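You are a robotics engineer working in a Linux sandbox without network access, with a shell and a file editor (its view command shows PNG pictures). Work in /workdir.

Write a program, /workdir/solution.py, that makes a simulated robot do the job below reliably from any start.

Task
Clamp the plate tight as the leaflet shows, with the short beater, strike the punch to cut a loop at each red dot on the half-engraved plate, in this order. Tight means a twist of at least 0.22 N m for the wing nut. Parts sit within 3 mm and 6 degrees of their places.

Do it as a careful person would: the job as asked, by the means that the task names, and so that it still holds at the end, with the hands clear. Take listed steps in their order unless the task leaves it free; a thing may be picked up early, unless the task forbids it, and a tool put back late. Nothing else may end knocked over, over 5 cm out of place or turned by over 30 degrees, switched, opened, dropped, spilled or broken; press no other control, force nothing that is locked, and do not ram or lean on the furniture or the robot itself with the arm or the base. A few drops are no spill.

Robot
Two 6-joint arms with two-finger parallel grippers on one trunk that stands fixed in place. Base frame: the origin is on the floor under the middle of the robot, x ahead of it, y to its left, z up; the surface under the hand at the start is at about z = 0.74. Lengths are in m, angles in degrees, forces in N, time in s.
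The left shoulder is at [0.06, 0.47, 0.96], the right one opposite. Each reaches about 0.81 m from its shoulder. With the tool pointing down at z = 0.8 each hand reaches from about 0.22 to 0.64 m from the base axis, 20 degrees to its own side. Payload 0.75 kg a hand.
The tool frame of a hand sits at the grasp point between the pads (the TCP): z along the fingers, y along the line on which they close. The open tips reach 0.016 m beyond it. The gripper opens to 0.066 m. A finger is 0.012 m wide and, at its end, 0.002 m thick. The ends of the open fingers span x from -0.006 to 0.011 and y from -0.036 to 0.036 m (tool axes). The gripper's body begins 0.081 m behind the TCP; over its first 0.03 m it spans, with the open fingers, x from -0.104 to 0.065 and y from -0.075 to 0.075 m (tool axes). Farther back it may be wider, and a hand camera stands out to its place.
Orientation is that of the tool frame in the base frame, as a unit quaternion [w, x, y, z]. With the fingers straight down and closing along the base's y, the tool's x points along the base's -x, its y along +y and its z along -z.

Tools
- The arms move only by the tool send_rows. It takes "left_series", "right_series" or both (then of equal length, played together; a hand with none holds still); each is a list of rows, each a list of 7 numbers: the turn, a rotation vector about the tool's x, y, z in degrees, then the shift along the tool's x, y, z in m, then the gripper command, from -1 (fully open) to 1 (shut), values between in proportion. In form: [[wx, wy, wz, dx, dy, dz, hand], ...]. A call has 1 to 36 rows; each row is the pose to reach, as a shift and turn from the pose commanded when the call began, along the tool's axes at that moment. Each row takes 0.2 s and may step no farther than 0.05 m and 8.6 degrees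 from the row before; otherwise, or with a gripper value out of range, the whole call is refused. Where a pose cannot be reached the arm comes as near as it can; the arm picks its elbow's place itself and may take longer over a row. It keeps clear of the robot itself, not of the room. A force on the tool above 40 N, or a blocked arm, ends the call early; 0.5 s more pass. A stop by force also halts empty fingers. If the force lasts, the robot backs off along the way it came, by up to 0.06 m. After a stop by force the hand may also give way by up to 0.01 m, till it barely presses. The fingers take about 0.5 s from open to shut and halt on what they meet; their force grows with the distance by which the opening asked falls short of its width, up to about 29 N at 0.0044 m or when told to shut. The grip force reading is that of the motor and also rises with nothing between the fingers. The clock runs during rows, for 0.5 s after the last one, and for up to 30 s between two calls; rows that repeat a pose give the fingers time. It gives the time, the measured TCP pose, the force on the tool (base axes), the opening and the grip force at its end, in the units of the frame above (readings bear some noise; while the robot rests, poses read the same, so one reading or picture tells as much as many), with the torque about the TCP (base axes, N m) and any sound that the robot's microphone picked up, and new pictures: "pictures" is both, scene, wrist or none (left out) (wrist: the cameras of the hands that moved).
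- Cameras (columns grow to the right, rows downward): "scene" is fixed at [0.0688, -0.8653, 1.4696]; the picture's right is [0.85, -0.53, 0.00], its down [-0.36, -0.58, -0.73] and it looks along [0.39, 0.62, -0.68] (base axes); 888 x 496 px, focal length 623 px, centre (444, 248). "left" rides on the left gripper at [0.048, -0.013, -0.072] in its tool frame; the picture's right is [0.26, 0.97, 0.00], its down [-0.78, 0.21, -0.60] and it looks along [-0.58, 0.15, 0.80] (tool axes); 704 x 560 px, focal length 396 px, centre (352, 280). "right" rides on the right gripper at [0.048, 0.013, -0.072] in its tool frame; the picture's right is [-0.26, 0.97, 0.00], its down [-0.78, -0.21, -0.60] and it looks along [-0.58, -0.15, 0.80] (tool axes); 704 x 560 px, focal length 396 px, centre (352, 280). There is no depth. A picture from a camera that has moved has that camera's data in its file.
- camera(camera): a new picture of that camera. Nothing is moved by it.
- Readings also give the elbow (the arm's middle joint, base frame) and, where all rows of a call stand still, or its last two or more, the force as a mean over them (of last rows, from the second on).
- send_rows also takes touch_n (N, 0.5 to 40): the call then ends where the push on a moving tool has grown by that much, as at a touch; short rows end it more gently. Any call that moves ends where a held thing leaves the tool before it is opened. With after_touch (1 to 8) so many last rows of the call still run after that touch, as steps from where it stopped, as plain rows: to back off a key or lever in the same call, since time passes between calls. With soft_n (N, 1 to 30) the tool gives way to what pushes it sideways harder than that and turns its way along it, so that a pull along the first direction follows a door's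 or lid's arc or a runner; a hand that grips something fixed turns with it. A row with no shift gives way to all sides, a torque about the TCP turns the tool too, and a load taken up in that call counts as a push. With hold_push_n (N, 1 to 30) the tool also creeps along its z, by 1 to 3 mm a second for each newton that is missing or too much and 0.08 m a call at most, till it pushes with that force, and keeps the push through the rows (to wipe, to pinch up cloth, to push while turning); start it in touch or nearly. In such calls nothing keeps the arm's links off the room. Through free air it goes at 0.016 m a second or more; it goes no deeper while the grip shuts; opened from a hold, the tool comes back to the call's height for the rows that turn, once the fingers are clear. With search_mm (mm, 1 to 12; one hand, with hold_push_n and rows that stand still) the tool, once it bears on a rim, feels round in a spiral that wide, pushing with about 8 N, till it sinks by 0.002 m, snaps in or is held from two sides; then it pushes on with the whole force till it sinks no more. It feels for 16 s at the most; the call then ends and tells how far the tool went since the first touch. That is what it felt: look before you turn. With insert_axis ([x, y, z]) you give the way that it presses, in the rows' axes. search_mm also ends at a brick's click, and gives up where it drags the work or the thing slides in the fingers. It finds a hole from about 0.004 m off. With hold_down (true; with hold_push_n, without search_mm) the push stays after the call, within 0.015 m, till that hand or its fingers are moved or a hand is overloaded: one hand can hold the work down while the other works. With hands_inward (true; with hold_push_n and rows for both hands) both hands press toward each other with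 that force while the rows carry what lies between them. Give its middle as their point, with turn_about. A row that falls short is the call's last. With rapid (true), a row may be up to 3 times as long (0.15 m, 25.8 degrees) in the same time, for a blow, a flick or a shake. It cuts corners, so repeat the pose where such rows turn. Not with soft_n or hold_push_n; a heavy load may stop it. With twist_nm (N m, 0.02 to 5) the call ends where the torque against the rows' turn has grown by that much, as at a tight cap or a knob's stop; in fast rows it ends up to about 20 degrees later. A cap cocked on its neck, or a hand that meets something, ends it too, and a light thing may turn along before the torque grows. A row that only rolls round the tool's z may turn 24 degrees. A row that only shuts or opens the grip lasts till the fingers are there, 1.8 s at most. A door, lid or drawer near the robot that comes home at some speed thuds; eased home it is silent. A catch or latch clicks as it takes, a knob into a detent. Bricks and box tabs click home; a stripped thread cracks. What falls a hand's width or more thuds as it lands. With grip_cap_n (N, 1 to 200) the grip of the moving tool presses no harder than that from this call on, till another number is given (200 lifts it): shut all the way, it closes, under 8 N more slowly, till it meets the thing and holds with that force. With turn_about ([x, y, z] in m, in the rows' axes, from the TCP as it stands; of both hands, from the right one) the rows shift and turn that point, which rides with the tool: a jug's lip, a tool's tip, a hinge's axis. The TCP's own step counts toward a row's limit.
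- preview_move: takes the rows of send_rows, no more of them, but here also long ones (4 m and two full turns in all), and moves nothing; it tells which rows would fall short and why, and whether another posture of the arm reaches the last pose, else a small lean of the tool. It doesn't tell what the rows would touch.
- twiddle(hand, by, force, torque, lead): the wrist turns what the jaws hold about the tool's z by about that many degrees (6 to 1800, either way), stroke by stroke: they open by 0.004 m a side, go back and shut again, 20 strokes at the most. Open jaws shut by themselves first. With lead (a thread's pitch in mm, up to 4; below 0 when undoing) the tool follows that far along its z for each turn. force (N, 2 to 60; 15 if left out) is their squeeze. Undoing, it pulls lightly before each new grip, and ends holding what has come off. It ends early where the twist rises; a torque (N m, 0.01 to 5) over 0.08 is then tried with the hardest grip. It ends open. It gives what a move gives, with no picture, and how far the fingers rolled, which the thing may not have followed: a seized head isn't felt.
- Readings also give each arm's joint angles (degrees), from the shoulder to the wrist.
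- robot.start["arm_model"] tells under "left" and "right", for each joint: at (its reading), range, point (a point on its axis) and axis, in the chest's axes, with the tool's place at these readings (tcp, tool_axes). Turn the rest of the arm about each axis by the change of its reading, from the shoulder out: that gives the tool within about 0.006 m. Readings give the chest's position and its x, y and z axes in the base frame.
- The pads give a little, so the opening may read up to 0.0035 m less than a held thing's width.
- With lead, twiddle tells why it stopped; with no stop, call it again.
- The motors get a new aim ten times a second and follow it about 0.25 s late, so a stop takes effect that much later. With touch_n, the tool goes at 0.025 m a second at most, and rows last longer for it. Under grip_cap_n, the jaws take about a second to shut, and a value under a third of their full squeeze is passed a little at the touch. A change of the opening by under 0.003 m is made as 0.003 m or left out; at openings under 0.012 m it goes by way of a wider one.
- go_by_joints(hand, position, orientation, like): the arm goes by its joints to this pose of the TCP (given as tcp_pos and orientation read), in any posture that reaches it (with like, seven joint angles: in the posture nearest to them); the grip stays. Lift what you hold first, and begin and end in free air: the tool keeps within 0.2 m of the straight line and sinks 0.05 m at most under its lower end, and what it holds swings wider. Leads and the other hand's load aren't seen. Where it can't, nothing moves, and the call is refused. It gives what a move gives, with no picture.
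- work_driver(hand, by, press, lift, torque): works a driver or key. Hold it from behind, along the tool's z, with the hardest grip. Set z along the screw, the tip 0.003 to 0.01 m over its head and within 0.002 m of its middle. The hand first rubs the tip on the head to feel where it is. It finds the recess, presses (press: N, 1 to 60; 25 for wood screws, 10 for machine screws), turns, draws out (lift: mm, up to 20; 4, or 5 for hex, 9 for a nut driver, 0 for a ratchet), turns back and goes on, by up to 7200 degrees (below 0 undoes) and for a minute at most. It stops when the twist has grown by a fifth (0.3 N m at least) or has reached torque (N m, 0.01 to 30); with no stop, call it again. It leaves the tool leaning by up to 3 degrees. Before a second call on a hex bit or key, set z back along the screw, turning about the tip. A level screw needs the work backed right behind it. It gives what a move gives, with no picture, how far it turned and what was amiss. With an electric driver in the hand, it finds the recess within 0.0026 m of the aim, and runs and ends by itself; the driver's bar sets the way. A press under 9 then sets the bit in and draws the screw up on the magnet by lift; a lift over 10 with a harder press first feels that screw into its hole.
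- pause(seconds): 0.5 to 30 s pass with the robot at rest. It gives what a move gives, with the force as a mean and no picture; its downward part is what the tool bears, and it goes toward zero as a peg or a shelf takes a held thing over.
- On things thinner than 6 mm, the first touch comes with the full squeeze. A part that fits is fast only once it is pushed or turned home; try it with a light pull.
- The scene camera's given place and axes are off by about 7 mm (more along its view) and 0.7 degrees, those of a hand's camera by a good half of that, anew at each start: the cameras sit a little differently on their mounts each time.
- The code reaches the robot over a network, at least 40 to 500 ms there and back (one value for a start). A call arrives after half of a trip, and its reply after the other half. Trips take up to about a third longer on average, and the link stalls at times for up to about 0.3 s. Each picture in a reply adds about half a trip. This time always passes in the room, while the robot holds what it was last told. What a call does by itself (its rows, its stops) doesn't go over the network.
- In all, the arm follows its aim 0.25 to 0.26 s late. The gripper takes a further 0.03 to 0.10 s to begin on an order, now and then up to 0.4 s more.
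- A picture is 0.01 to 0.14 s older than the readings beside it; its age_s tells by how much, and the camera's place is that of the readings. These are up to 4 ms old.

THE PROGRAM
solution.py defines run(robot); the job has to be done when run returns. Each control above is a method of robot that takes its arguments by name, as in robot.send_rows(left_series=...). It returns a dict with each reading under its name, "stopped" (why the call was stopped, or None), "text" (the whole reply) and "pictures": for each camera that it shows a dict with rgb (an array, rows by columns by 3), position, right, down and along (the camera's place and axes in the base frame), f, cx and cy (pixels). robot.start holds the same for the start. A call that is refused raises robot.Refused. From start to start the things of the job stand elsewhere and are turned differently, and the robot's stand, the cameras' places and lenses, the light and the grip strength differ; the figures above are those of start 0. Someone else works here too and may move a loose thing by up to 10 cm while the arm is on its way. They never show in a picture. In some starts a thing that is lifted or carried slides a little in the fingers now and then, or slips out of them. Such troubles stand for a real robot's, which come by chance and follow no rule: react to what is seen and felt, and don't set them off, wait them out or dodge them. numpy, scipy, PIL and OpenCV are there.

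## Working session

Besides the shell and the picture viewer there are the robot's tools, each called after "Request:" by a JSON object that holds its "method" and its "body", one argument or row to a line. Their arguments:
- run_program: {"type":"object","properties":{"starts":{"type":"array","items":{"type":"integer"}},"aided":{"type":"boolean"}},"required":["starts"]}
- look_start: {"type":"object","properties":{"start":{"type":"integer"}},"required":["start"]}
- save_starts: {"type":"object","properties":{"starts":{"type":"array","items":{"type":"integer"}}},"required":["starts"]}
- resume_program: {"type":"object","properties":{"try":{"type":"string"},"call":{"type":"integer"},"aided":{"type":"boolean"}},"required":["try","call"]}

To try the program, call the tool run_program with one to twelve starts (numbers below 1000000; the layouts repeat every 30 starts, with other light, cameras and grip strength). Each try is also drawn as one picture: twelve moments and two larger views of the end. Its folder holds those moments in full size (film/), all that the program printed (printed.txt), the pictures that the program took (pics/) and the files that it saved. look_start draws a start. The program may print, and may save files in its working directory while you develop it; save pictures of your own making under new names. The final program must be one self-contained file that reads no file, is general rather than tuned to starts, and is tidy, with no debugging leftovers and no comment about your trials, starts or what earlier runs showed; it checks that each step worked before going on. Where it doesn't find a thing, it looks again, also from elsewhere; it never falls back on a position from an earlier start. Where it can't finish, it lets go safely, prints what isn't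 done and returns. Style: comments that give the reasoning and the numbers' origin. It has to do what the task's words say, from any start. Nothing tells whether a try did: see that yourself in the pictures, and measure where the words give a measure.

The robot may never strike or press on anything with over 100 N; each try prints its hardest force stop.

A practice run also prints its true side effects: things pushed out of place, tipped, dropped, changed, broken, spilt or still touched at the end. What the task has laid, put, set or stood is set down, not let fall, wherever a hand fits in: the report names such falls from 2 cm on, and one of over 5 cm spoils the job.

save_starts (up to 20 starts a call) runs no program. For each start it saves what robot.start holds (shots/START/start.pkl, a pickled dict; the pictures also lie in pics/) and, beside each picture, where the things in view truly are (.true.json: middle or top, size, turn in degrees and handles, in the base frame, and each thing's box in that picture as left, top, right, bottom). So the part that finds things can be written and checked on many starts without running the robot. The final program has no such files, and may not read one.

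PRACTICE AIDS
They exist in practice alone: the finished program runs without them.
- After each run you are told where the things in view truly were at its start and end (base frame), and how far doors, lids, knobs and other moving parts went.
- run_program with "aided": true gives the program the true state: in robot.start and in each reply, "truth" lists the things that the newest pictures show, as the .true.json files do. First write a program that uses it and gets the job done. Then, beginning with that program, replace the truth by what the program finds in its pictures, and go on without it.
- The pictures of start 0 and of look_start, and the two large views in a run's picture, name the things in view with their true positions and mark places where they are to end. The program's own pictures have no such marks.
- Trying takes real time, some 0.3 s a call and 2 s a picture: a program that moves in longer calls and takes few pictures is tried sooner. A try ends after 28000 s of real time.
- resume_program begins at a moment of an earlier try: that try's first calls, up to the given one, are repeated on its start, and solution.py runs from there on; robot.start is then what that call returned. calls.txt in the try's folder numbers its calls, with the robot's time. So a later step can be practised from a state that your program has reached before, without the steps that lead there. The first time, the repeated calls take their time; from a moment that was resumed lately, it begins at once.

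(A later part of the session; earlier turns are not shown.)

```bash
cd /workdir; ls; wc -l src/*; cat build.sh
```

```text
__pycache__
build.sh
log.sh
old
pics
runs
shots
solution.py
src
start0
tmp
tools_montage.py
  180 src/10_kin.py
  168 src/20_shapes.py
  210 src/30_vision.py
  188 src/40_arm.py
  120 src/50_calib.py
  195 src/55_search.py
  191 src/60_plan.py
  174 src/70_shop.py
  188 src/75_handle.py
    5 src/dev_a.py
   11 src/dev_b.py
   19 src/dev_c.py
   24 src/dev_close.py
   16 src/dev_d.py
   25 src/dev_e.py
   13 src/dev_f.py
   33 src/dev_survey.py
  153 src/dev_util.py
 1913 total
#!/bin/bash
# build.sh [dev files...]
cd /workdir; cat src/[0-9]*.py > solution.py
if [ $# -gt 0 ]; then cat src/dev_util.py >> solution.py; for f in "$@"; do cat src/dev_$f.py >> solution.py; done; fi
cat src/[0-9]*.py src/dev_util.py > tmp/sol.py
python3 -m py_compile solution.py && echo built $(wc -l < solution.py)
```

```bash
cd /workdir; cat src/10_kin.py src/20_shapes.py
```

```text
import copy

import cv2
import numpy as np
from scipy.optimize import least_squares
from scipy.spatial import ConvexHull
from scipy.spatial.transform import Rotation

MM = 0.001
EX, EY, EZ = np.eye(3)
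TABLE = 0.74                                   # height of the table top, from the task


class Failed(Exception):
    """A step did not work out; the message says which."""


def note(*words):
    print(*words, flush=True)


# ----------------------------------------------------------------------------------------------
# Poses (4 x 4 matrices, angles in degrees; everything also works on stacks of them)
# ----------------------------------------------------------------------------------------------

def unit(v):
    return v / (np.linalg.norm(v, axis=-1, keepdims=True) + 1e-12)


def turn(axis, degrees):
    """Pose that turns about the x, y or z axis (0, 1, 2)."""
    a = np.radians(degrees)
    T = np.zeros(np.shape(a) + (4, 4))
    i, j = (axis + 1) % 3, (axis + 2) % 3
    T[..., axis, axis] = T[..., 3, 3] = 1
    T[..., i, i] = T[..., j, j] = np.cos(a)
    T[..., j, i] = np.sin(a)
    T[..., i, j] = -np.sin(a)
    return T


def shift(x, y=None, z=None):
    """Pose that shifts by a vector, or by three numbers."""
    v = np.asarray(x, float) if y is None else np.stack(np.broadcast_arrays(x, y, z), -1)
    T = np.zeros(v.shape[:-1] + (4, 4)) + np.eye(4)
    T[..., :3, 3] = v
    return T


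def twist(v):
    """Pose from a shift and a rotation vector in radians (six numbers)."""
    T = shift(v[:3])
    T[:3, :3] = Rotation.from_rotvec(v[3:]).as_matrix()
    return T


def untwist(T):
    return np.concatenate([pos(T), Rotation.from_matrix(T[..., :3, :3]).as_rotvec()], -1)


def inv(T):
    return np.linalg.inv(T)


def pos(T):
    return T[..., :3, 3]


def apply(T, points):
    return points @ np.swapaxes(T[..., :3, :3], -1, -2) + T[..., None, :3, 3]


def angle_between(a, b):
    return np.degrees(np.arccos(np.clip((unit(a) * unit(b)).sum(-1), -1, 1)))


def heading(v):
    return np.degrees(np.arctan2(v[..., 1], v[..., 0]))


def wrap(degrees, period=360):
    return (degrees + period / 2) % period - period / 2


def about(point, T):
    """The motion T, carried out about a point instead of the origin."""
    return shift(point) @ T @ shift(-np.asarray(point))


def pointing(yaw, pitch=0.0):
    """Tool axes with the fingers down and closing across `yaw`, then tipped forward by `pitch`."""
    return turn(2, yaw) @ turn(1, 180 - np.asarray(pitch, float))


# ----------------------------------------------------------------------------------------------
# Arm kinematics. Lengths and joint ranges are those of robot.start["arm_model"]; the left arm's
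# joints 1, 4 and 6 count the other way round.
# ----------------------------------------------------------------------------------------------

SIDES = ("left", "right")
SHOULDER = {"left": np.array([0.06, 0.47, 0.96]), "right": np.array([0.06, -0.47, 0.96])}
JOINT_SIGN = {"left": np.array([-1, 1, 1, -1, 1, -1.0]), "right": np.ones(6)}
UPPER_ARM, FOREARM, HAND = np.array([0.05955, 0, 0.3]), 0.3, 0.2
# Ranges with room for offsets and friction. The elbow stays bent by 9 degrees and the wrist by
# 14, since rows are poses and a straight elbow or wrist leaves the joints undetermined.
Q_LOW = np.array([-100, -60, 20, -165, 14, -168.0])
Q_HIGH = np.array([100, 69, 165, 165, 121, 168.0])


def links(side, q):
    """Frames after each of the six joints; the last one is the tool's."""
    waist = shift(SHOULDER[side]) @ turn(2, q[..., 0])
    upper = waist @ turn(1, q[..., 1])
    fore = upper @ shift(UPPER_ARM) @ turn(1, q[..., 2])
    rolled = fore @ shift(FOREARM * EZ) @ turn(2, q[..., 3])
    wrist = rolled @ turn(1, q[..., 4])
    return waist, upper, fore, rolled, wrist, wrist @ shift(HAND * EZ) @ turn(2, q[..., 5])


def fk(side, q):
    return links(side, q)[-1]


def ik(side, T):
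    """Joint angles for tool poses, elbow up. Where the arm is too short it is stretched out straight."""
    w = pos(T) - HAND * T[..., :3, 2] - SHOULDER[side]
    upper, crook = np.linalg.norm(UPPER_ARM), np.arctan2(UPPER_ARM[0], UPPER_ARM[2])
    c = ((w ** 2).sum(-1) - upper ** 2 - FOREARM ** 2) / (2 * upper * FOREARM)
    bend = np.arccos(np.clip(c, -1, 1))
    lean = (np.arctan2(np.hypot(w[..., 0], w[..., 1]), w[..., 2])
            - np.arctan2(FOREARM * np.sin(bend), upper + FOREARM * np.cos(bend)))
    q1, q2, q3 = heading(w), np.degrees(lean - crook), np.degrees(bend + crook)
    M = turn(1, -q2 - q3) @ turn(2, -q1) @ T
    q5 = np.degrees(np.arccos(np.clip(M[..., 2, 2], -1, 1)))
    q6 = np.degrees(np.arctan2(M[..., 2, 1], -M[..., 2, 0]))
    return np.stack([q1, q2, q3, heading(M[..., :3, 2]), q5, q6], -1)


def joint_room(q):
    """Degrees left to the nearest end of a joint's range; below zero if out of reach."""
    return np.minimum(q - Q_LOW, Q_HIGH - q).min(-1)


def posture(side, T, near, point=np.zeros(3), keep=()):
    """Joint angles for a tool pose. At the end of the reach, or with some joints kept as in `near`,
    the hand tips a little instead, so that `point` (tool frame) still gets to its place."""
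    q = ik(side, T)
    if joint_room(q) >= 0 and not keep:
        return q
    if keep or abs(q - near).max() < 45:
        q = np.array(near)
    free = np.setdiff1d(range(6), keep)

    def misses(x):
        q[free] = x
        F = fk(side, q)
        return np.r_[pos((F - T) @ shift(point)) / (0.1 * MM), np.degrees(untwist(F @ inv(T))[3:])]

    low, high = Q_LOW[free], Q_HIGH[free]
    q[free] = least_squares(misses, np.clip(q[free], low + 1e-3, high - 1e-3), bounds=(low, high), max_nfev=40).x
    return q


def jacobian(side, q):
    """Shift (m) and turn (rad) of the tool, in base axes, for one degree of each joint."""
    frames = links(side, q)
    axes = np.array([T[:3, k] for T, k in zip(frames, (2, 1, 1, 2, 1, 2))])
    arms = pos(frames[-1]) - np.array([pos(T) for T in frames])
    return np.radians(np.c_[np.cross(axes, arms), axes].T)


def gravity_torque(side, q, load):
    """N m on each joint from the links (about 0.8, 0.7 and 0.9 kg) and a load at the TCP."""
    frames = links(side, q)
    s, e, w, t = (pos(frames[k]) for k in (1, 2, 3, 5))
    masses = [(0.8, s + 0.7 * (e - s), 1), (0.73, e + 0.55 * (w - e), 2),
              (0.9, w + 0.4 * (t - w), 5), (load, t, 5)]
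    return np.array([sum(np.cross(c - pos(T), -9.81 * m * EZ) @ T[:3, k]
                         for m, c, last in masses if j <= last)
                     for j, (T, k) in enumerate(zip(frames, (2, 1, 1, 2, 1, 2)))])


# ----------------------------------------------------------------------------------------------
# Shapes. Each thing is a few convex solids; they give its outline in a picture, what it hides
# and what a hand must keep clear of. Sizes are in mm, measured with the hand cameras.
# ----------------------------------------------------------------------------------------------

class Solid:
    def __init__(self, corners, contrast=None):
        """`contrast`: how it differs from its surroundings in (lightness, redness, yellowness)."""
        self.corners = np.asarray(corners, float) * MM
        planes = ConvexHull(self.corners).equations
        self.planes = planes[np.unique(planes.round(5), axis=0, return_index=True)[1]]
        self.contrast = contrast

    def depth(self, points):
        """Distance outside the solid (too small near its edges, which is the safe side)."""
        return (points @ self.planes[:, :3].T + self.planes[:, 3]).max(-1)

    def roof(self, T, x, y):
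        """Height of the solid's top over these places when it stands at T; zero beside it."""
        n = self.planes[:, :3] @ T[:3, :3].T
        n[abs(n[:, 2]) < 1e-6, 2] = 1e-6
        z = (n @ pos(T) - self.planes[:, 3] - x[..., None] * n[:, 0] - y[..., None] * n[:, 1]) / n[:, 2]
        top = z[..., n[:, 2] > 0].min(-1)
        return np.where(top >= z[..., n[:, 2] < 0].max(-1), top, 0)

    def hides(self, eye, points, margin):
        """Whether the solid, grown by a margin, lies between the eye and each point."""
        start = self.planes[:, :3] @ eye + self.planes[:, 3] - margin
        slope = (points - eye) @ self.planes[:, :3].T
        t = -start / np.where(abs(slope) < 1e-9, 1e-9, slope)
        enters = np.where(slope < -1e-9, t, 0).max(1)
        leaves = np.where(slope >= -1e-9, t, 1).min(1)
        return enters < np.minimum(leaves, 1)


def circle(radius, z, at=(0, 0), n=48):
    a = np.arange(n) * 2 * np.pi / n
    return np.c_[at[0] + radius * np.cos(a), at[1] + radius * np.sin(a), np.full(n, z)]


def lathe(profile, at=(0, 0), n=48):
    """Corners of a round solid from (radius, height) pairs."""
    return np.concatenate([circle(r, z, at, n) for r, z in profile])


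def box(x, y, z):
    return np.array([(a, b, c) for a in x for b in y for c in z], float)


class Rim:
    """A circular edge that is not on the outline: round a hole, or where two faces meet.

    `half` says where it shows, on the side "near" to the eye, "far" from it or "all" round;
    `facing` is the way (up 1, down -1) from which it can be seen at all.
    """

    def __init__(self, radius, z, half, contrast=None, at=(0, 0), facing=1):
        self.radius, self.half, self.contrast, self.facing = radius * MM, half, contrast, facing
        self.centre = np.array([at[0], at[1], z]) * MM


class Shape:
    def __init__(self, solids, rims=(), outlined=None, hollow=None):
        """`outlined`: the solids whose outline is looked for; `hollow`: radius and floor of a hole."""
        self.solids, self.rims, self.hollow = list(solids), list(rims), hollow
        self.outlined = self.solids if outlined is None else list(outlined)
        self.corners = np.concatenate([s.corners for s in self.solids])
        self.middle = (self.corners.min(0) + self.corners.max(0)) / 2
        self.radius = np.linalg.norm(self.corners - self.middle, axis=1).max()


def cover(solid, step):
    """Points on a solid's surface, about `step` apart, its corners among them."""
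    found = []
    for a, b, c in solid.corners[ConvexHull(solid.corners).simplices]:
        n = int(max(np.linalg.norm([a - b, b - c, c - a], axis=1)) / step * 1.5) + 1
        u, v = np.nonzero(np.add.outer(np.arange(n + 1), np.arange(n + 1)) <= n)
        found.append(a + np.outer(u / n, b - a) + np.outer(v / n, c - a))
    found = np.concatenate(found)
    return np.r_[solid.corners, found[np.unique(np.floor(found / step), axis=0, return_index=True)[1]]]


# Contrasts of the materials against the grey table and the brown block.
GOLD, BLUE, BROWN, PALE = (0.25, 0, 0.8), (0, -0.6, -0.6), (0, 1.5, 0), (1, 0, 0)
STEEL_ON_WOOD, TEAL = (0.15, -1.2, 0), (0, -1, 0)

# The block's frame is at the middle of its top, with x towards the stud farthest from the robot.
BLOCK_HEIGHT, BLOCK_RADIUS = 30, 151.4
STUD_CIRCLE, STUD_HEIGHT, SOCKET_CIRCLE, SOCKET_HEIGHT, SCREW_CIRCLE = 108, 68.4, 135, 9.5, 125
STATIONS = (0, 120, -120)


def polar(radius, degrees):
    return radius * np.array([np.cos(np.radians(degrees)), np.sin(np.radians(degrees))])


def block_shape():
    slab = Solid(lathe([(BLOCK_RADIUS, -BLOCK_HEIGHT), (BLOCK_RADIUS, -1)], n=72))
    seen = [Solid(lathe([(53.4, 0), (53.4, 4.7)], n=72), PALE)]
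    dark = tuple(-np.array(PALE))
    rims = [Rim(BLOCK_RADIUS, -1, "far", BROWN), Rim(25.5, 5.3, "near", dark), Rim(25.5, 0, "far", dark)]
    for a in STATIONS:
        seen.append(Solid(lathe([(12.6, 0), (12.6, SOCKET_HEIGHT)], polar(SOCKET_CIRCLE, a)), (0.4, 0, 0.6)))
        seen.append(Solid(lathe([(3.85, 0), (3.85, STUD_HEIGHT - 1), (2.9, STUD_HEIGHT)],
                                polar(STUD_CIRCLE, a), 24), STEEL_ON_WOOD))
        rims.append(Rim(5.5, 0.5, "all", (0.5, -1, 0), polar(SCREW_CIRCLE, a + 60)))
    return Shape([slab] + seen, rims, outlined=seen)


BLOCK = block_shape()


def turned_shape(radius, height, chamfer):
    """A steel cylinder. Its colour is the table's, but the top's chamfer always shows."""
    profile = [(radius - chamfer, 0), (radius, chamfer), (radius, height - chamfer), (radius - chamfer, height)]
    return Shape([Solid(lathe(profile))],
                 [Rim(radius, height - chamfer, "near", PALE), Rim(radius, chamfer, "near", PALE, facing=-1)])


def beater_section(x, half_width, low, high):
    return np.r_[box((x,), (-half_width, half_width), (low + 5, high - 5)),
                 box((x,), (5 - half_width, half_width - 5), (low, high))]


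# Every part's frame is at the middle of its foot, with z up as it sits in the finished job.
ANVIL = turned_shape(25, 18, 1)
POST = turned_shape(9, 40, 1)
RING = Shape([Solid(lathe([(70.4, 0), (72, 1.6), (72, 16.4), (70.4, 18)], n=72), BROWN)],
             [Rim(54.5, 16.4, "near", (0, -1.5, 0)), Rim(54.5, 1.6, "far", (0, -1.5, 0))], hollow=(54.5, 0))
DOT_CIRCLE, DOT_ANGLES, PLATE_FLOOR = 52, (154, 180, 206), 9
PLATE = Shape([Solid(lathe([(74, 0), (80, 8), (85.5, 26), (84, 28)], n=72))],
              [Rim(85.1, 26.4, "all", (0.7, 0, 0.6)), Rim(82.6, 26.4, "all", (-0.7, 0, -0.3))]
              + [Rim(3, PLATE_FLOOR, "all", (0, 1, -0.5), polar(DOT_CIRCLE, a)) for a in DOT_ANGLES],
              outlined=[], hollow=(77, PLATE_FLOOR))
STRAP = Shape([Solid(box((-34, 34), (-9, 9), (0, 12)), BLUE)],
              [Rim(4.5, 12, "all", (-1, 0, 0)), Rim(4.5, 0, "all", (-1, 0, 0), facing=-1)])
WING = ((6.8, 2.5), (16.2, 6.4), (20.8, 14), (20.2, 21.7), (19.2, 24.2), (15.9, 25.5), (12, 24.6), (6.9, 11))
NUT = Shape([Solid(lathe([(9.7, 0), (7.8, 10.8)], n=32), GOLD)]
            + [Solid([(s * x, y, z) for x, z in WING for y in (-2.3, 2.3)], GOLD) for s in (1, -1)])
BEATER = Shape([Solid(np.concatenate([beater_section(*s) for s in sections]), BROWN) for sections in (
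    ((125, 24, 3, 41), (121, 27.5, 0, 44), (68, 26.5, 0, 42), (-63, 15.5, 0, 31.5)),
    ((-62, 15.5, 0, 31.5), (-122, 15.4, 0, 29), (-125, 13.5, 2, 27)))])
PUNCH = Shape([Solid(lathe([(5.8, 25), (5.8, 97)], n=24), TEAL),
               Solid(lathe([(5.8, 97), (8, 114), (7.5, 118), (4, 120)], n=24)),
               Solid(lathe([(1, 0), (5.8, 25)], n=24))])
STAND = Shape([Solid(lathe([(30, 0), (32, 2), (32, 40), (30, 42)]), (0, 0.6, 0.8))])
PUNCH_IN_STAND = 6 * MM                         # the floor of the stand's hole
LEAFLET = Shape([Solid([(x, y, z) for y in (-210, 210) for x, z in ((0, 0), (0, 8), (110, 265), (193, 0))], PALE)])

# The hand in tool axes. A finger is a wedge that thickens from its tip; it is given for a shut
# hand and moves out by half the opening. The slim one is what the hand's own camera sees of it.
TIP, PAD_X, MAX_OPENING = 16 * MM, 2.8 * MM, 0.066
FINGER = Solid(np.concatenate([box((2.8 - w, 2.8 + w), (0, t), (z,)) for w, t, z in
                               ((5, 2, 16), (11, 10, 0), (24, 26, -30), (31, 38, -46), (24, 40, -66))]))
SLIM_FINGER = Solid(np.r_[box((-2.0, 7.7), (0, 2.1), (16,)), box((-28.5, 34.2), (7.0,), (-60,)),
                          box((-18, 23.6), (33.3,), (-60,))], (-1, 0, 0))
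FINGER_EDGES = (((16.3, 18.9, -25), (7.9, 2.5, 15)), ((6.7, 0.07, 16), (-1, -0.05, 15.7)),
                ((-2.4, 0.05, 14.7), (-16.3, 3.8, -25)))
HAND_BODY = [Solid(box((-26, 22), (-88, 88), (-93, -64))),                        # rail
             Solid(np.r_[box((20, 66), (-25, 25), (-86, -72)), box((40, 62), (-22, 22), (-64,))]),  # camera
             Solid(np.r_[box((-126, -40), (-38, 38), (-130, -108)), box((-116, -96), (-38, 38), (-88,))]),
             Solid(box((-42, 32), (-36, 36), (-215, -92)))]                        # motor and wrist


def both_fingers(opening):
    return [flip @ shift(0, opening / 2, 0) for flip in (np.eye(4), np.diag([1, -1, 1, 1.0]))]
```

```bash
cd /workdir; cat src/30_vision.py src/40_arm.py
```

```text
# ----------------------------------------------------------------------------------------------
# Fitting shapes to pictures
# ----------------------------------------------------------------------------------------------

def features(colours):
    """Lightness, redness and yellowness as log ratios, so that the light's strength drops out."""
    c = np.log(colours + 10)
    return np.stack([c.mean(-1), c[..., 0] - c[..., 1], c[..., 1] - c[..., 2]], -1)


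def sample(image, uv):
    """The image at pixel positions of any array shape."""
    flat = uv.reshape(-1, 2).astype(np.float32)
    rows = np.resize(flat, (len(flat) // 1000 + 1, 1000, 2))
    values = cv2.remap(image, rows[..., 0], rows[..., 1], cv2.INTER_LINEAR, borderMode=cv2.BORDER_REPLICATE)
    return values.reshape(rows.shape[0] * 1000, -1)[:len(flat)].reshape(uv.shape[:-1] + image.shape[2:])


class View:
    """A picture from a hand camera, with the arm's state when it was taken."""

    def __init__(self, arm, picture):
        self.arm, self.motors, self.opening = arm, arm.motors.copy(), arm.opening
        self.image = cv2.GaussianBlur(picture["rgb"].astype(np.float32), (0, 0), 0.6)
        self.f = picture["f"]
        self.centre = np.array([picture["cx"], picture["cy"]]) - 0.5     # pixels count from their middles
        self.locate()

    def locate(self):
        """Takes the camera's place from the arm's latest calibration."""
        self.tool = fk(self.arm.side, self.motors + self.arm.offsets)
        self.camera = self.tool @ self.arm.mount

    def project(self, points):
        v = (points - pos(self.camera)) @ self.camera[:3, :3]
        return v[..., :2] / np.maximum(v[..., 2:], 0.005) * self.f + self.centre

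    def inside(self, uv, border=0.0):
        size = np.array(self.image.shape[1::-1])
        return ((uv > border) & (uv < size - 1 - border)).all(-1)

    def on_plane(self, uv, z):
        """Where the rays through these pixels meet the level plane at height z."""
        d = (np.asarray(uv, float) - self.centre) / self.f
        rays = np.concatenate([d, np.ones(d.shape[:-1] + (1,))], -1) @ self.camera[:3, :3].T
        return pos(self.camera) + rays * ((z - pos(self.camera)[2]) / np.minimum(rays[..., 2:], -1e-3))

    def fingers(self):
        return [(SLIM_FINGER, self.tool @ T) for T in both_fingers(self.opening)]

    def hidden(self, points, others=(), margin=1.5 * MM):
        """Which points lie behind the camera's own fingers or behind other (solid, pose) pairs."""
        hidden = np.zeros(len(points), bool)
        for solid, T in self.fingers() + list(others):
            back = inv(T)
            hidden |= solid.hides(apply(back, pos(self.camera)[None])[0], apply(back, points), margin)
        return hidden

    def find_edges(self, uv, normals, contrasts, reach):
        """Along each normal, the offset in pixels of the best edge within reach, and its strength."""
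        t = np.arange(-reach - 2.5, reach + 2.51, 0.5)
        line = uv[:, None] + t[:, None] * normals[:, None]
        along = (normals[:, ::-1] * [1, -1])[:, None]
        profile = sum(sample(self.image, line + s * along) for s in (-1, 0, 1)) / 3
        F = features(profile)
        step = (F[:, 1:-9] + F[:, 3:-7] - F[:, 7:-3] - F[:, 9:-1]) / 2
        # Where no contrast is known any step counts, less the gentle slope of a shadow round it.
        slope = (F[:, :-10] + F[:, 1:-9] - F[:, 3:-7] - F[:, 2:-8]
                 + F[:, 7:-3] + F[:, 8:-2] - F[:, 9:-1] - F[:, 10:]) / 2
        strength = np.where(contrasts.any(1)[:, None], (step * contrasts[:, None]).sum(-1),
                            np.linalg.norm((step - 0.5 * slope) * [1.5, 1.5, 1], axis=-1))
        t = t[5:-5]
        best = np.argmax(strength * (1 - 0.4 * (t / reach) ** 2), 1)
        k = np.arange(len(best))
        # The logarithm would pull an edge to its dark side, so the plain colours place it.
        window = profile[k[:, None], best[:, None] + np.arange(1, 10)]
        fall = np.einsum("nkc,nc->nk", window[:, :-1] - window[:, 1:], window[:, 0] - window[:, -1])
        fall = np.maximum(fall, 0) ** 2
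        fine = fall @ (np.arange(8) - 3.5) * 0.5 / (fall.sum(1) + 1e-9)
        return t[best] + fine, strength[k, best]


def outline(view, shape, T, spacing=4.0):
    """Points on a shape's edges as a view sees it: in its own frame, with normals and contrasts."""
    eye = apply(inv(T), pos(view.camera)[None])[0]
    found = []
    for solid in shape.outlined:
        uv = view.project(apply(T, solid.corners))
        a = cv2.convexHull(uv.astype(np.float32), returnPoints=False)[:, 0]
        b = np.roll(a, -1)
        length = np.linalg.norm(uv[b] - uv[a], axis=1)
        ends = np.cumsum(length)
        s = np.arange(0, ends[-1], max(spacing, ends[-1] / 150))
        k = np.searchsorted(ends, s, side="right")
        part = (1 - (ends[k] - s) / length[k])[:, None]
        points = solid.corners[a[k]] * (1 - part) + solid.corners[b[k]] * part
        normals = unit((uv[b] - uv[a])[k][:, ::-1] * [1, -1])
        normals *= np.sign(((uv[a[k]] - uv.mean(0)) * normals).sum(1))[:, None]
        keep = np.ones(len(points), bool)
        for other in shape.solids:
            if other is not solid:
                # Outlines of one material merge, so there the solid behind counts too.
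                merge = other.contrast == solid.contrast
                keep &= ~other.hides(eye, eye + (points - eye) * (2 if merge else 0.99), 0.2 * MM)
        found.append((points[keep], normals[keep], solid.contrast))
    for rim in shape.rims:
        if (eye - rim.centre)[2] * rim.facing <= 0:
            continue
        pixels = 2 * np.pi * rim.radius * view.f / np.linalg.norm(eye - rim.centre)
        out = circle(1, 0, n=int(np.clip(pixels / spacing, 12, 200)))
        points = rim.centre + rim.radius * out
        toward = (unit(eye - points) * out).sum(1)
        keep = {"near": toward > 0.03, "far": toward < -0.03, "all": toward > -2}[rim.half]
        for solid in shape.solids:
            if solid.depth(rim.centre) > MM or rim.radius > 0.1:
                keep &= ~solid.hides(eye, eye + (points - eye) * 0.98, 0.2 * MM)
        uv = view.project(apply(T, points))
        normals = unit((np.roll(uv, 1, 0) - np.roll(uv, -1, 0))[:, ::-1] * [1, -1])
        normals *= np.sign(((view.project(apply(T, points + 1e-4 * out)) - uv) * normals).sum(1))[:, None]
        found.append((points[keep], normals[keep], rim.contrast))
    return (np.concatenate([p for p, _, _ in found]), np.concatenate([n for _, n, _ in found]),
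            np.concatenate([np.tile(c or (0, 0, 0), (len(p), 1)) for p, _, c in found]))


class Fit:
    """A fitted pose; `match` is the share of the `count` expected edge points that were found."""

    def __init__(self, pose, match, count, information):
        self.pose, self.match, self.count, self.information = pose, match, count, information


def freedom(shifts, turns, axes=np.eye(4)):
    """How far a fit may stray from its guess (mm, degrees, along some axes), as an information matrix."""
    A = np.kron(np.eye(2), axes[:3, :3])
    return A @ np.diag(np.r_[np.array(shifts) * MM, np.radians(turns)] ** -2.0) @ A.T


def fit_shape(views, shape, guess, prior, reaches=(12, 8, 5, 3, 3), others=(), start=None):
    """Moves a shape from a guessed pose till its outline lies on the edges in the views."""
    T = (guess if start is None else start).copy()
    match, count, H = 0.0, 0, prior
    for reach in reaches:
        pairs, count = [], 0
        for view in views:
            points, normals, contrasts = outline(view, shape, T)
            uv = view.project(apply(T, points))
            seen = view.inside(uv, 4)
            seen[seen] = ~view.hidden(apply(T, points[seen]), others)
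            if seen.sum() >= 4:
                offsets, strength = view.find_edges(uv[seen], normals[seen], contrasts[seen], reach)
                edge = strength > 0.12                  # about four times the grain
                target = uv[seen] + offsets[:, None] * normals[seen]
                pairs.append((view, points[seen][edge], normals[seen][edge], target[edge]))
                count += seen.sum()
        if not pairs:
            return Fit(T, 0.0, 0, prior)
        for _ in range(4):
            residual, slopes = [], []
            for view, points, normals, target in pairs:
                P = apply(T, points)
                v = (P - pos(view.camera)) @ view.camera[:3, :3]
                g = np.c_[normals, -(normals * v[:, :2]).sum(1) / v[:, 2]] * (view.f / v[:, 2:])
                g = g @ view.camera[:3, :3].T
                residual.append(((view.project(P) - target) * normals).sum(1))
                slopes.append(np.c_[g, np.cross(P - pos(T), g)])
            residual, slopes = np.concatenate(residual), np.concatenate(slopes)
            # Neighbouring points share their errors, so they count with three times their scatter.
            scatter = max(0.5, reach / 5)
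            weight = 1 / (1 + (residual / scatter) ** 2) / (3 * scatter) ** 2
            H = slopes.T * weight @ slopes + prior
            strayed = np.r_[pos(T) - pos(guess), untwist(T @ inv(guess))[3:]]
            step = -np.linalg.solve(H, slopes.T * weight @ residual + prior @ strayed)
            T = about(pos(T), twist(step)) @ T
        match = (abs(residual) < 1.2).sum() / count
    return Fit(T, match, count, H)


class Chart:
    """A level plane as a grid, onto which views are laid so that searches are in metres."""

    def __init__(self, low, high, z, cell):
        x, y = (np.arange(a, b, cell) for a, b in zip(low, high))
        self.points = np.stack(np.broadcast_arrays(x[:, None], y[None], z), -1)
        self.cell = cell

    def lay(self, view, others=()):
        """The view's features on the grid, and where the grid is in sight."""
        uv = view.project(self.points)
        clear = np.ones(view.image.shape[:2], np.float32)
        for k, (solid, T) in enumerate(view.fingers() + list(others)):
            corners = apply(T, solid.corners)
            if ((corners - pos(view.camera)) @ view.camera[:3, 2]).min() > 0 or k < 2:
                hull = cv2.convexHull(np.clip(view.project(corners), -3000, 3000).astype(np.int32))
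                cv2.fillConvexPoly(clear, hull, 0)
                cv2.polylines(clear, [hull], True, 0, 13 if k < 2 else 5)
        return features(sample(view.image, uv)), (sample(clear, uv) > 0.99) & view.inside(uv, 2)

    def band(self, values, seen, inner, outer):
        """Mean of the values seen between two radii (mm) round each cell, and the share seen."""
        n = int(outer * MM / self.cell) + 1
        r = np.hypot(*np.mgrid[-n:n + 1, -n:n + 1]) * self.cell / MM
        kernel = ((r >= inner) & (r <= outer)).astype(np.float32)
        total, share = (cv2.filter2D(a.astype(np.float32), -1, kernel / kernel.sum(),
                                     borderType=cv2.BORDER_CONSTANT) for a in (values * seen, seen))
        return total / np.maximum(share, 0.05), share

    def peak(self, score):
        return self.points[np.unravel_index(np.argmax(score), score.shape)]


# ----------------------------------------------------------------------------------------------
# Moving an arm. Plans are in true joint angles; the motors read these less the calibrated
# offsets, and are commanded that much further as their friction will hold them back.
# ----------------------------------------------------------------------------------------------

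def quaternion_pose(p, q):
    T = shift(p)
    T[:3, :3] = Rotation.from_quat([*q[1:], q[0]]).as_matrix()
    return T


class Arm:
    def __init__(self, robot, side):
        self.robot, self.side = robot, side
        self.offsets = np.zeros(6)
        self.load = 0.0                         # kg in the hand
        self.grip = -1.0
        self.busy = False                       # holds something while the other arm works
        self.learned = np.zeros((2, 6))         # lag beyond the model, going up and going down
        self.read(robot.start)
        picture = robot.start["pictures"][side]
        camera = shift(picture["position"])
        axes = np.array([picture[k] for k in ("right", "down", "along")]).T
        camera[:3, :3] = Rotation.from_matrix(axes).as_matrix()
        self.nominal_mount = inv(self.reported) @ camera
        self.mount = self.nominal_mount.copy()
        self.rebase(self.reported, self.motors)

    def rebase(self, command, command_q):
        self.command, self.command_q = command, command_q.copy()
        self.aim = command_q + self.offsets     # the posture that the command is meant to give
        self.way = np.zeros(6)                  # the way each joint last went

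    # -- readings --

    def read(self, reply):
        self.reply, s = reply, self.side
        self.reported = quaternion_pose(reply[s + "_tcp_pos"], reply[s + "_orientation"])
        self.opening, self.force = reply[s + "_gripper_width"], np.array(reply[s + "_ft_force"])
        # The angles are rounded to 0.1 degrees, which is 1 mm at the tool; the pose refines them.
        q = np.delete(reply[s + "_joint angles"], 2) * JOINT_SIGN[s]
        T = fk(s, q)
        miss = np.r_[pos(self.reported) - pos(T), untwist(self.reported @ inv(T))[3:]]
        weight = 1 / np.array([1e-4] * 3 + [1e-3] * 3)
        J = jacobian(s, q) * weight[:, None]
        self.motors = q + np.linalg.solve(J.T @ J + np.eye(6) / 0.05 ** 2, J.T @ (miss * weight))

    @property
    def q(self):
        return self.motors + self.offsets

    @property
    def tool(self):
        return fk(self.side, self.q)

    def look(self):
        """A picture with the arm at rest."""
        self.view = View(self, self.send([self.command], pictures="wrist")["pictures"][self.side])
        return self.view

    # -- commands --

    def sync(self, q):
        """Goes to a posture by an absolute command; rows are relative, so this anchors them."""
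        T = fk(self.side, q - self.offsets)
        x, y, z, w = Rotation.from_matrix(T[:3, :3]).as_quat().tolist()
        like = np.insert(q * JOINT_SIGN[self.side], 2, 0).tolist()
        self.read(self.robot.go_by_joints(hand=self.side, position=pos(T).tolist(),
                                          orientation=[w, x, y, z], like=like))
        self.rebase(T, q - self.offsets)

    def send(self, poses, **options):
        """Commands these poses, one a row, in as many calls as it takes."""
        for first in range(0, len(poses), 36):
            batch = poses[first:first + 36]
            steps = untwist(inv(self.command) @ np.array(batch))
            rows = np.c_[np.degrees(steps[:, 3:]), steps[:, :3], np.full(len(batch), self.grip)]
            self.read(self.robot.send_rows(**{self.side + "_series": rows.tolist()}, **options))
            if self.reply["stopped"]:
                # After a stop the robot takes the measured pose as its command.
                self.rebase(self.reported, self.motors)
                raise Failed(f"the {self.side} arm was stopped: {self.reply['stopped']}")
            self.command = batch[-1]
        return self.reply

    def lag(self, q, way):
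        """Degrees by which each motor comes to rest off its command, going one way or the other.

        Measured in slow moves through free air; it grows with the torque that a joint bears.
        """
        g = gravity_torque(self.side, q, self.load)
        up = [-0.13, 0.085 * g[1] - 0.4, -0.15, 0.5 * g[3] - 0.15, 0.5 * g[4] - 0.1, -0.1]
        down = [0.15, 0.24 * g[1] + 0.6, 0.15 * g[2], 0.5 * g[3] + 0.15, 0.5 * g[4] + 0.28, 0.1]
        return np.where(way > 0, up + self.learned[0], down + self.learned[1])

    def drive(self, q, path, speed, hold=1, **options):
        """Commands the way from posture q through others, at so many metres a row at the most."""
        command_q, way, poses = self.command_q, self.way, [self.command]
        for goal in path:
            change = goal - q
            moves = abs(change) > 0.03          # a third of an encoder step
            way = np.where(moves, np.sign(change), way)
            span = np.linalg.norm(pos(fk(self.side, q)) - pos(fk(self.side, goal)))
            rows = int(np.ceil(max(span / speed, abs(change).max() / speed / 400, 1)))
            for k in range(1, rows + 1):
                via = q + change * k / rows
                aim = np.where(moves, via - self.offsets - self.lag(via, way), command_q)
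                # A row may step 0.05 m and 8.6 degrees.
                span = untwist(inv(poses[-1]) @ fk(self.side, aim))
                n = int(max(np.linalg.norm(span[:3]) / 0.047, np.degrees(np.linalg.norm(span[3:])) / 8.2)) + 1
                poses += [fk(self.side, command_q + (aim - command_q) * i / n) for i in range(1, n + 1)]
                command_q = aim
            q = np.where(moves, goal, q)
        self.send(poses[1:] + poses[-1:] * hold, **options)
        self.command_q, self.way, self.aim = command_q, way, q

    def follow(self, path, speed=0.04, **options):
        """Moves through postures in free air."""
        leg = path[-1] - ([self.q] + list(path))[-2]
        self.drive(self.q, path, speed, **options)
        # Only slow last legs show the friction; fast ones overshoot.
        if speed <= 0.015:
            miss = np.clip(self.q - self.aim, -0.5, 0.5) * (abs(leg) > 0.4) * 0.35
            self.learned = np.clip(self.learned + [miss * (self.way > 0), miss * (self.way < 0)], -0.8, 0.8)

    def ease(self, path, speed=0.004, **options):
        """Slow moves in or near contact. They go on from the last aim and not from the readings,
        so the soft joints give way to what the hand meets."""
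        self.drive(self.aim, path, speed, **options)

    def relax(self):
        """Takes the strain off whatever the hand touches: the joints are told to stay where they are."""
        q = self.q
        self.command_q = self.motors - (self.lag(q, np.ones(6)) + self.lag(q, -np.ones(6))) / 2
        self.send([fk(self.side, self.command_q)])
        self.aim, self.way = q, np.zeros(6)

    def stir(self, radius):
        """Draws a small level circle with waist and wrist, while shoulder and elbow keep their push."""
        share = np.array([0.3, 0, 0, 1, 1, 0])
        steer = share[:, None] * np.linalg.pinv(jacobian(self.side, self.aim)[:2] * share)
        middle = self.aim
        self.ease([middle + steer @ polar(radius, a) for a in range(0, 361, 45)] + [middle], 0.01)

    def dipped(self, q, depth):
        """The posture in which the shoulder alone has taken the tool down by so much."""
        return q + np.array([0, depth / -jacobian(self.side, q)[2, 1], 0, 0, 0, 0])

    def line_up(self, T, height, point=np.zeros(3), tolerance=0.6 * MM):
        """Gets ready to come down onto a pose by the shoulder alone; gives the posture down there.

        The shoulder moves smoothly, but the other joints stick and then jump by half a degree,
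        some 2 mm at the tool. So they are set beforehand: the wrist is drawn back and brought up
        again till the shoulder's arc takes `point` (tool frame) through its place.
        """
        hover = self.dipped(posture(self.side, T, self.q, point), -height)
        change = np.where(abs(hover - self.q) > [0.3, 0.15, 0.7, 2, 2, 2], hover - self.q, 0)
        if change.any():
            self.follow([self.q + change], 0.01)
        for attempt in range(8):
            landing = posture(self.side, T, self.q, point, keep=(0, 2, 3, 4, 5))
            miss = np.linalg.norm(pos((fk(self.side, landing) - T) @ shift(point)))
            change = (posture(self.side, T, self.q, point, keep=(0, 2)) - self.q) * [0, 0, 0, 1, 1, 1]
            if attempt == 7 or (miss < tolerance * (1 + attempt / 6) and abs(change).max() < 1):
                dbg("line_up", attempt, miss * 1e3)
                return landing
            moves = abs(change) > [1, 1, 1, 0.1, 0.1, 0.4]
            self.follow([self.q + (change - 1.1) * moves, self.q + change * moves], 0.008)

    def line(self, start, end, step=0.015, **how):
        """Postures along a straight line between two tool poses, without the first."""
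        span = np.r_[pos(end) - pos(start), untwist(end @ inv(start))[3:]]
        n = int(max(np.linalg.norm(span[:3]) / step, np.degrees(np.linalg.norm(span[3:])) / 10)) + 1
        path = [self.q]
        for k in range(1, n + 1):
            path.append(posture(self.side, about(pos(start), twist(span * k / n)) @ start, path[-1], **how))
        return path[1:]

    def open_to(self, opening):
        """Sets the fingers' opening for the moves that follow."""
        self.grip = float(np.clip(1 - 2 * opening / MAX_OPENING, -1, 1))

    def set_grip(self, opening, **options):
        """Opens or shuts the fingers with the arm at rest."""
        self.open_to(opening)
        self.send([self.command] * 3, **options)
```

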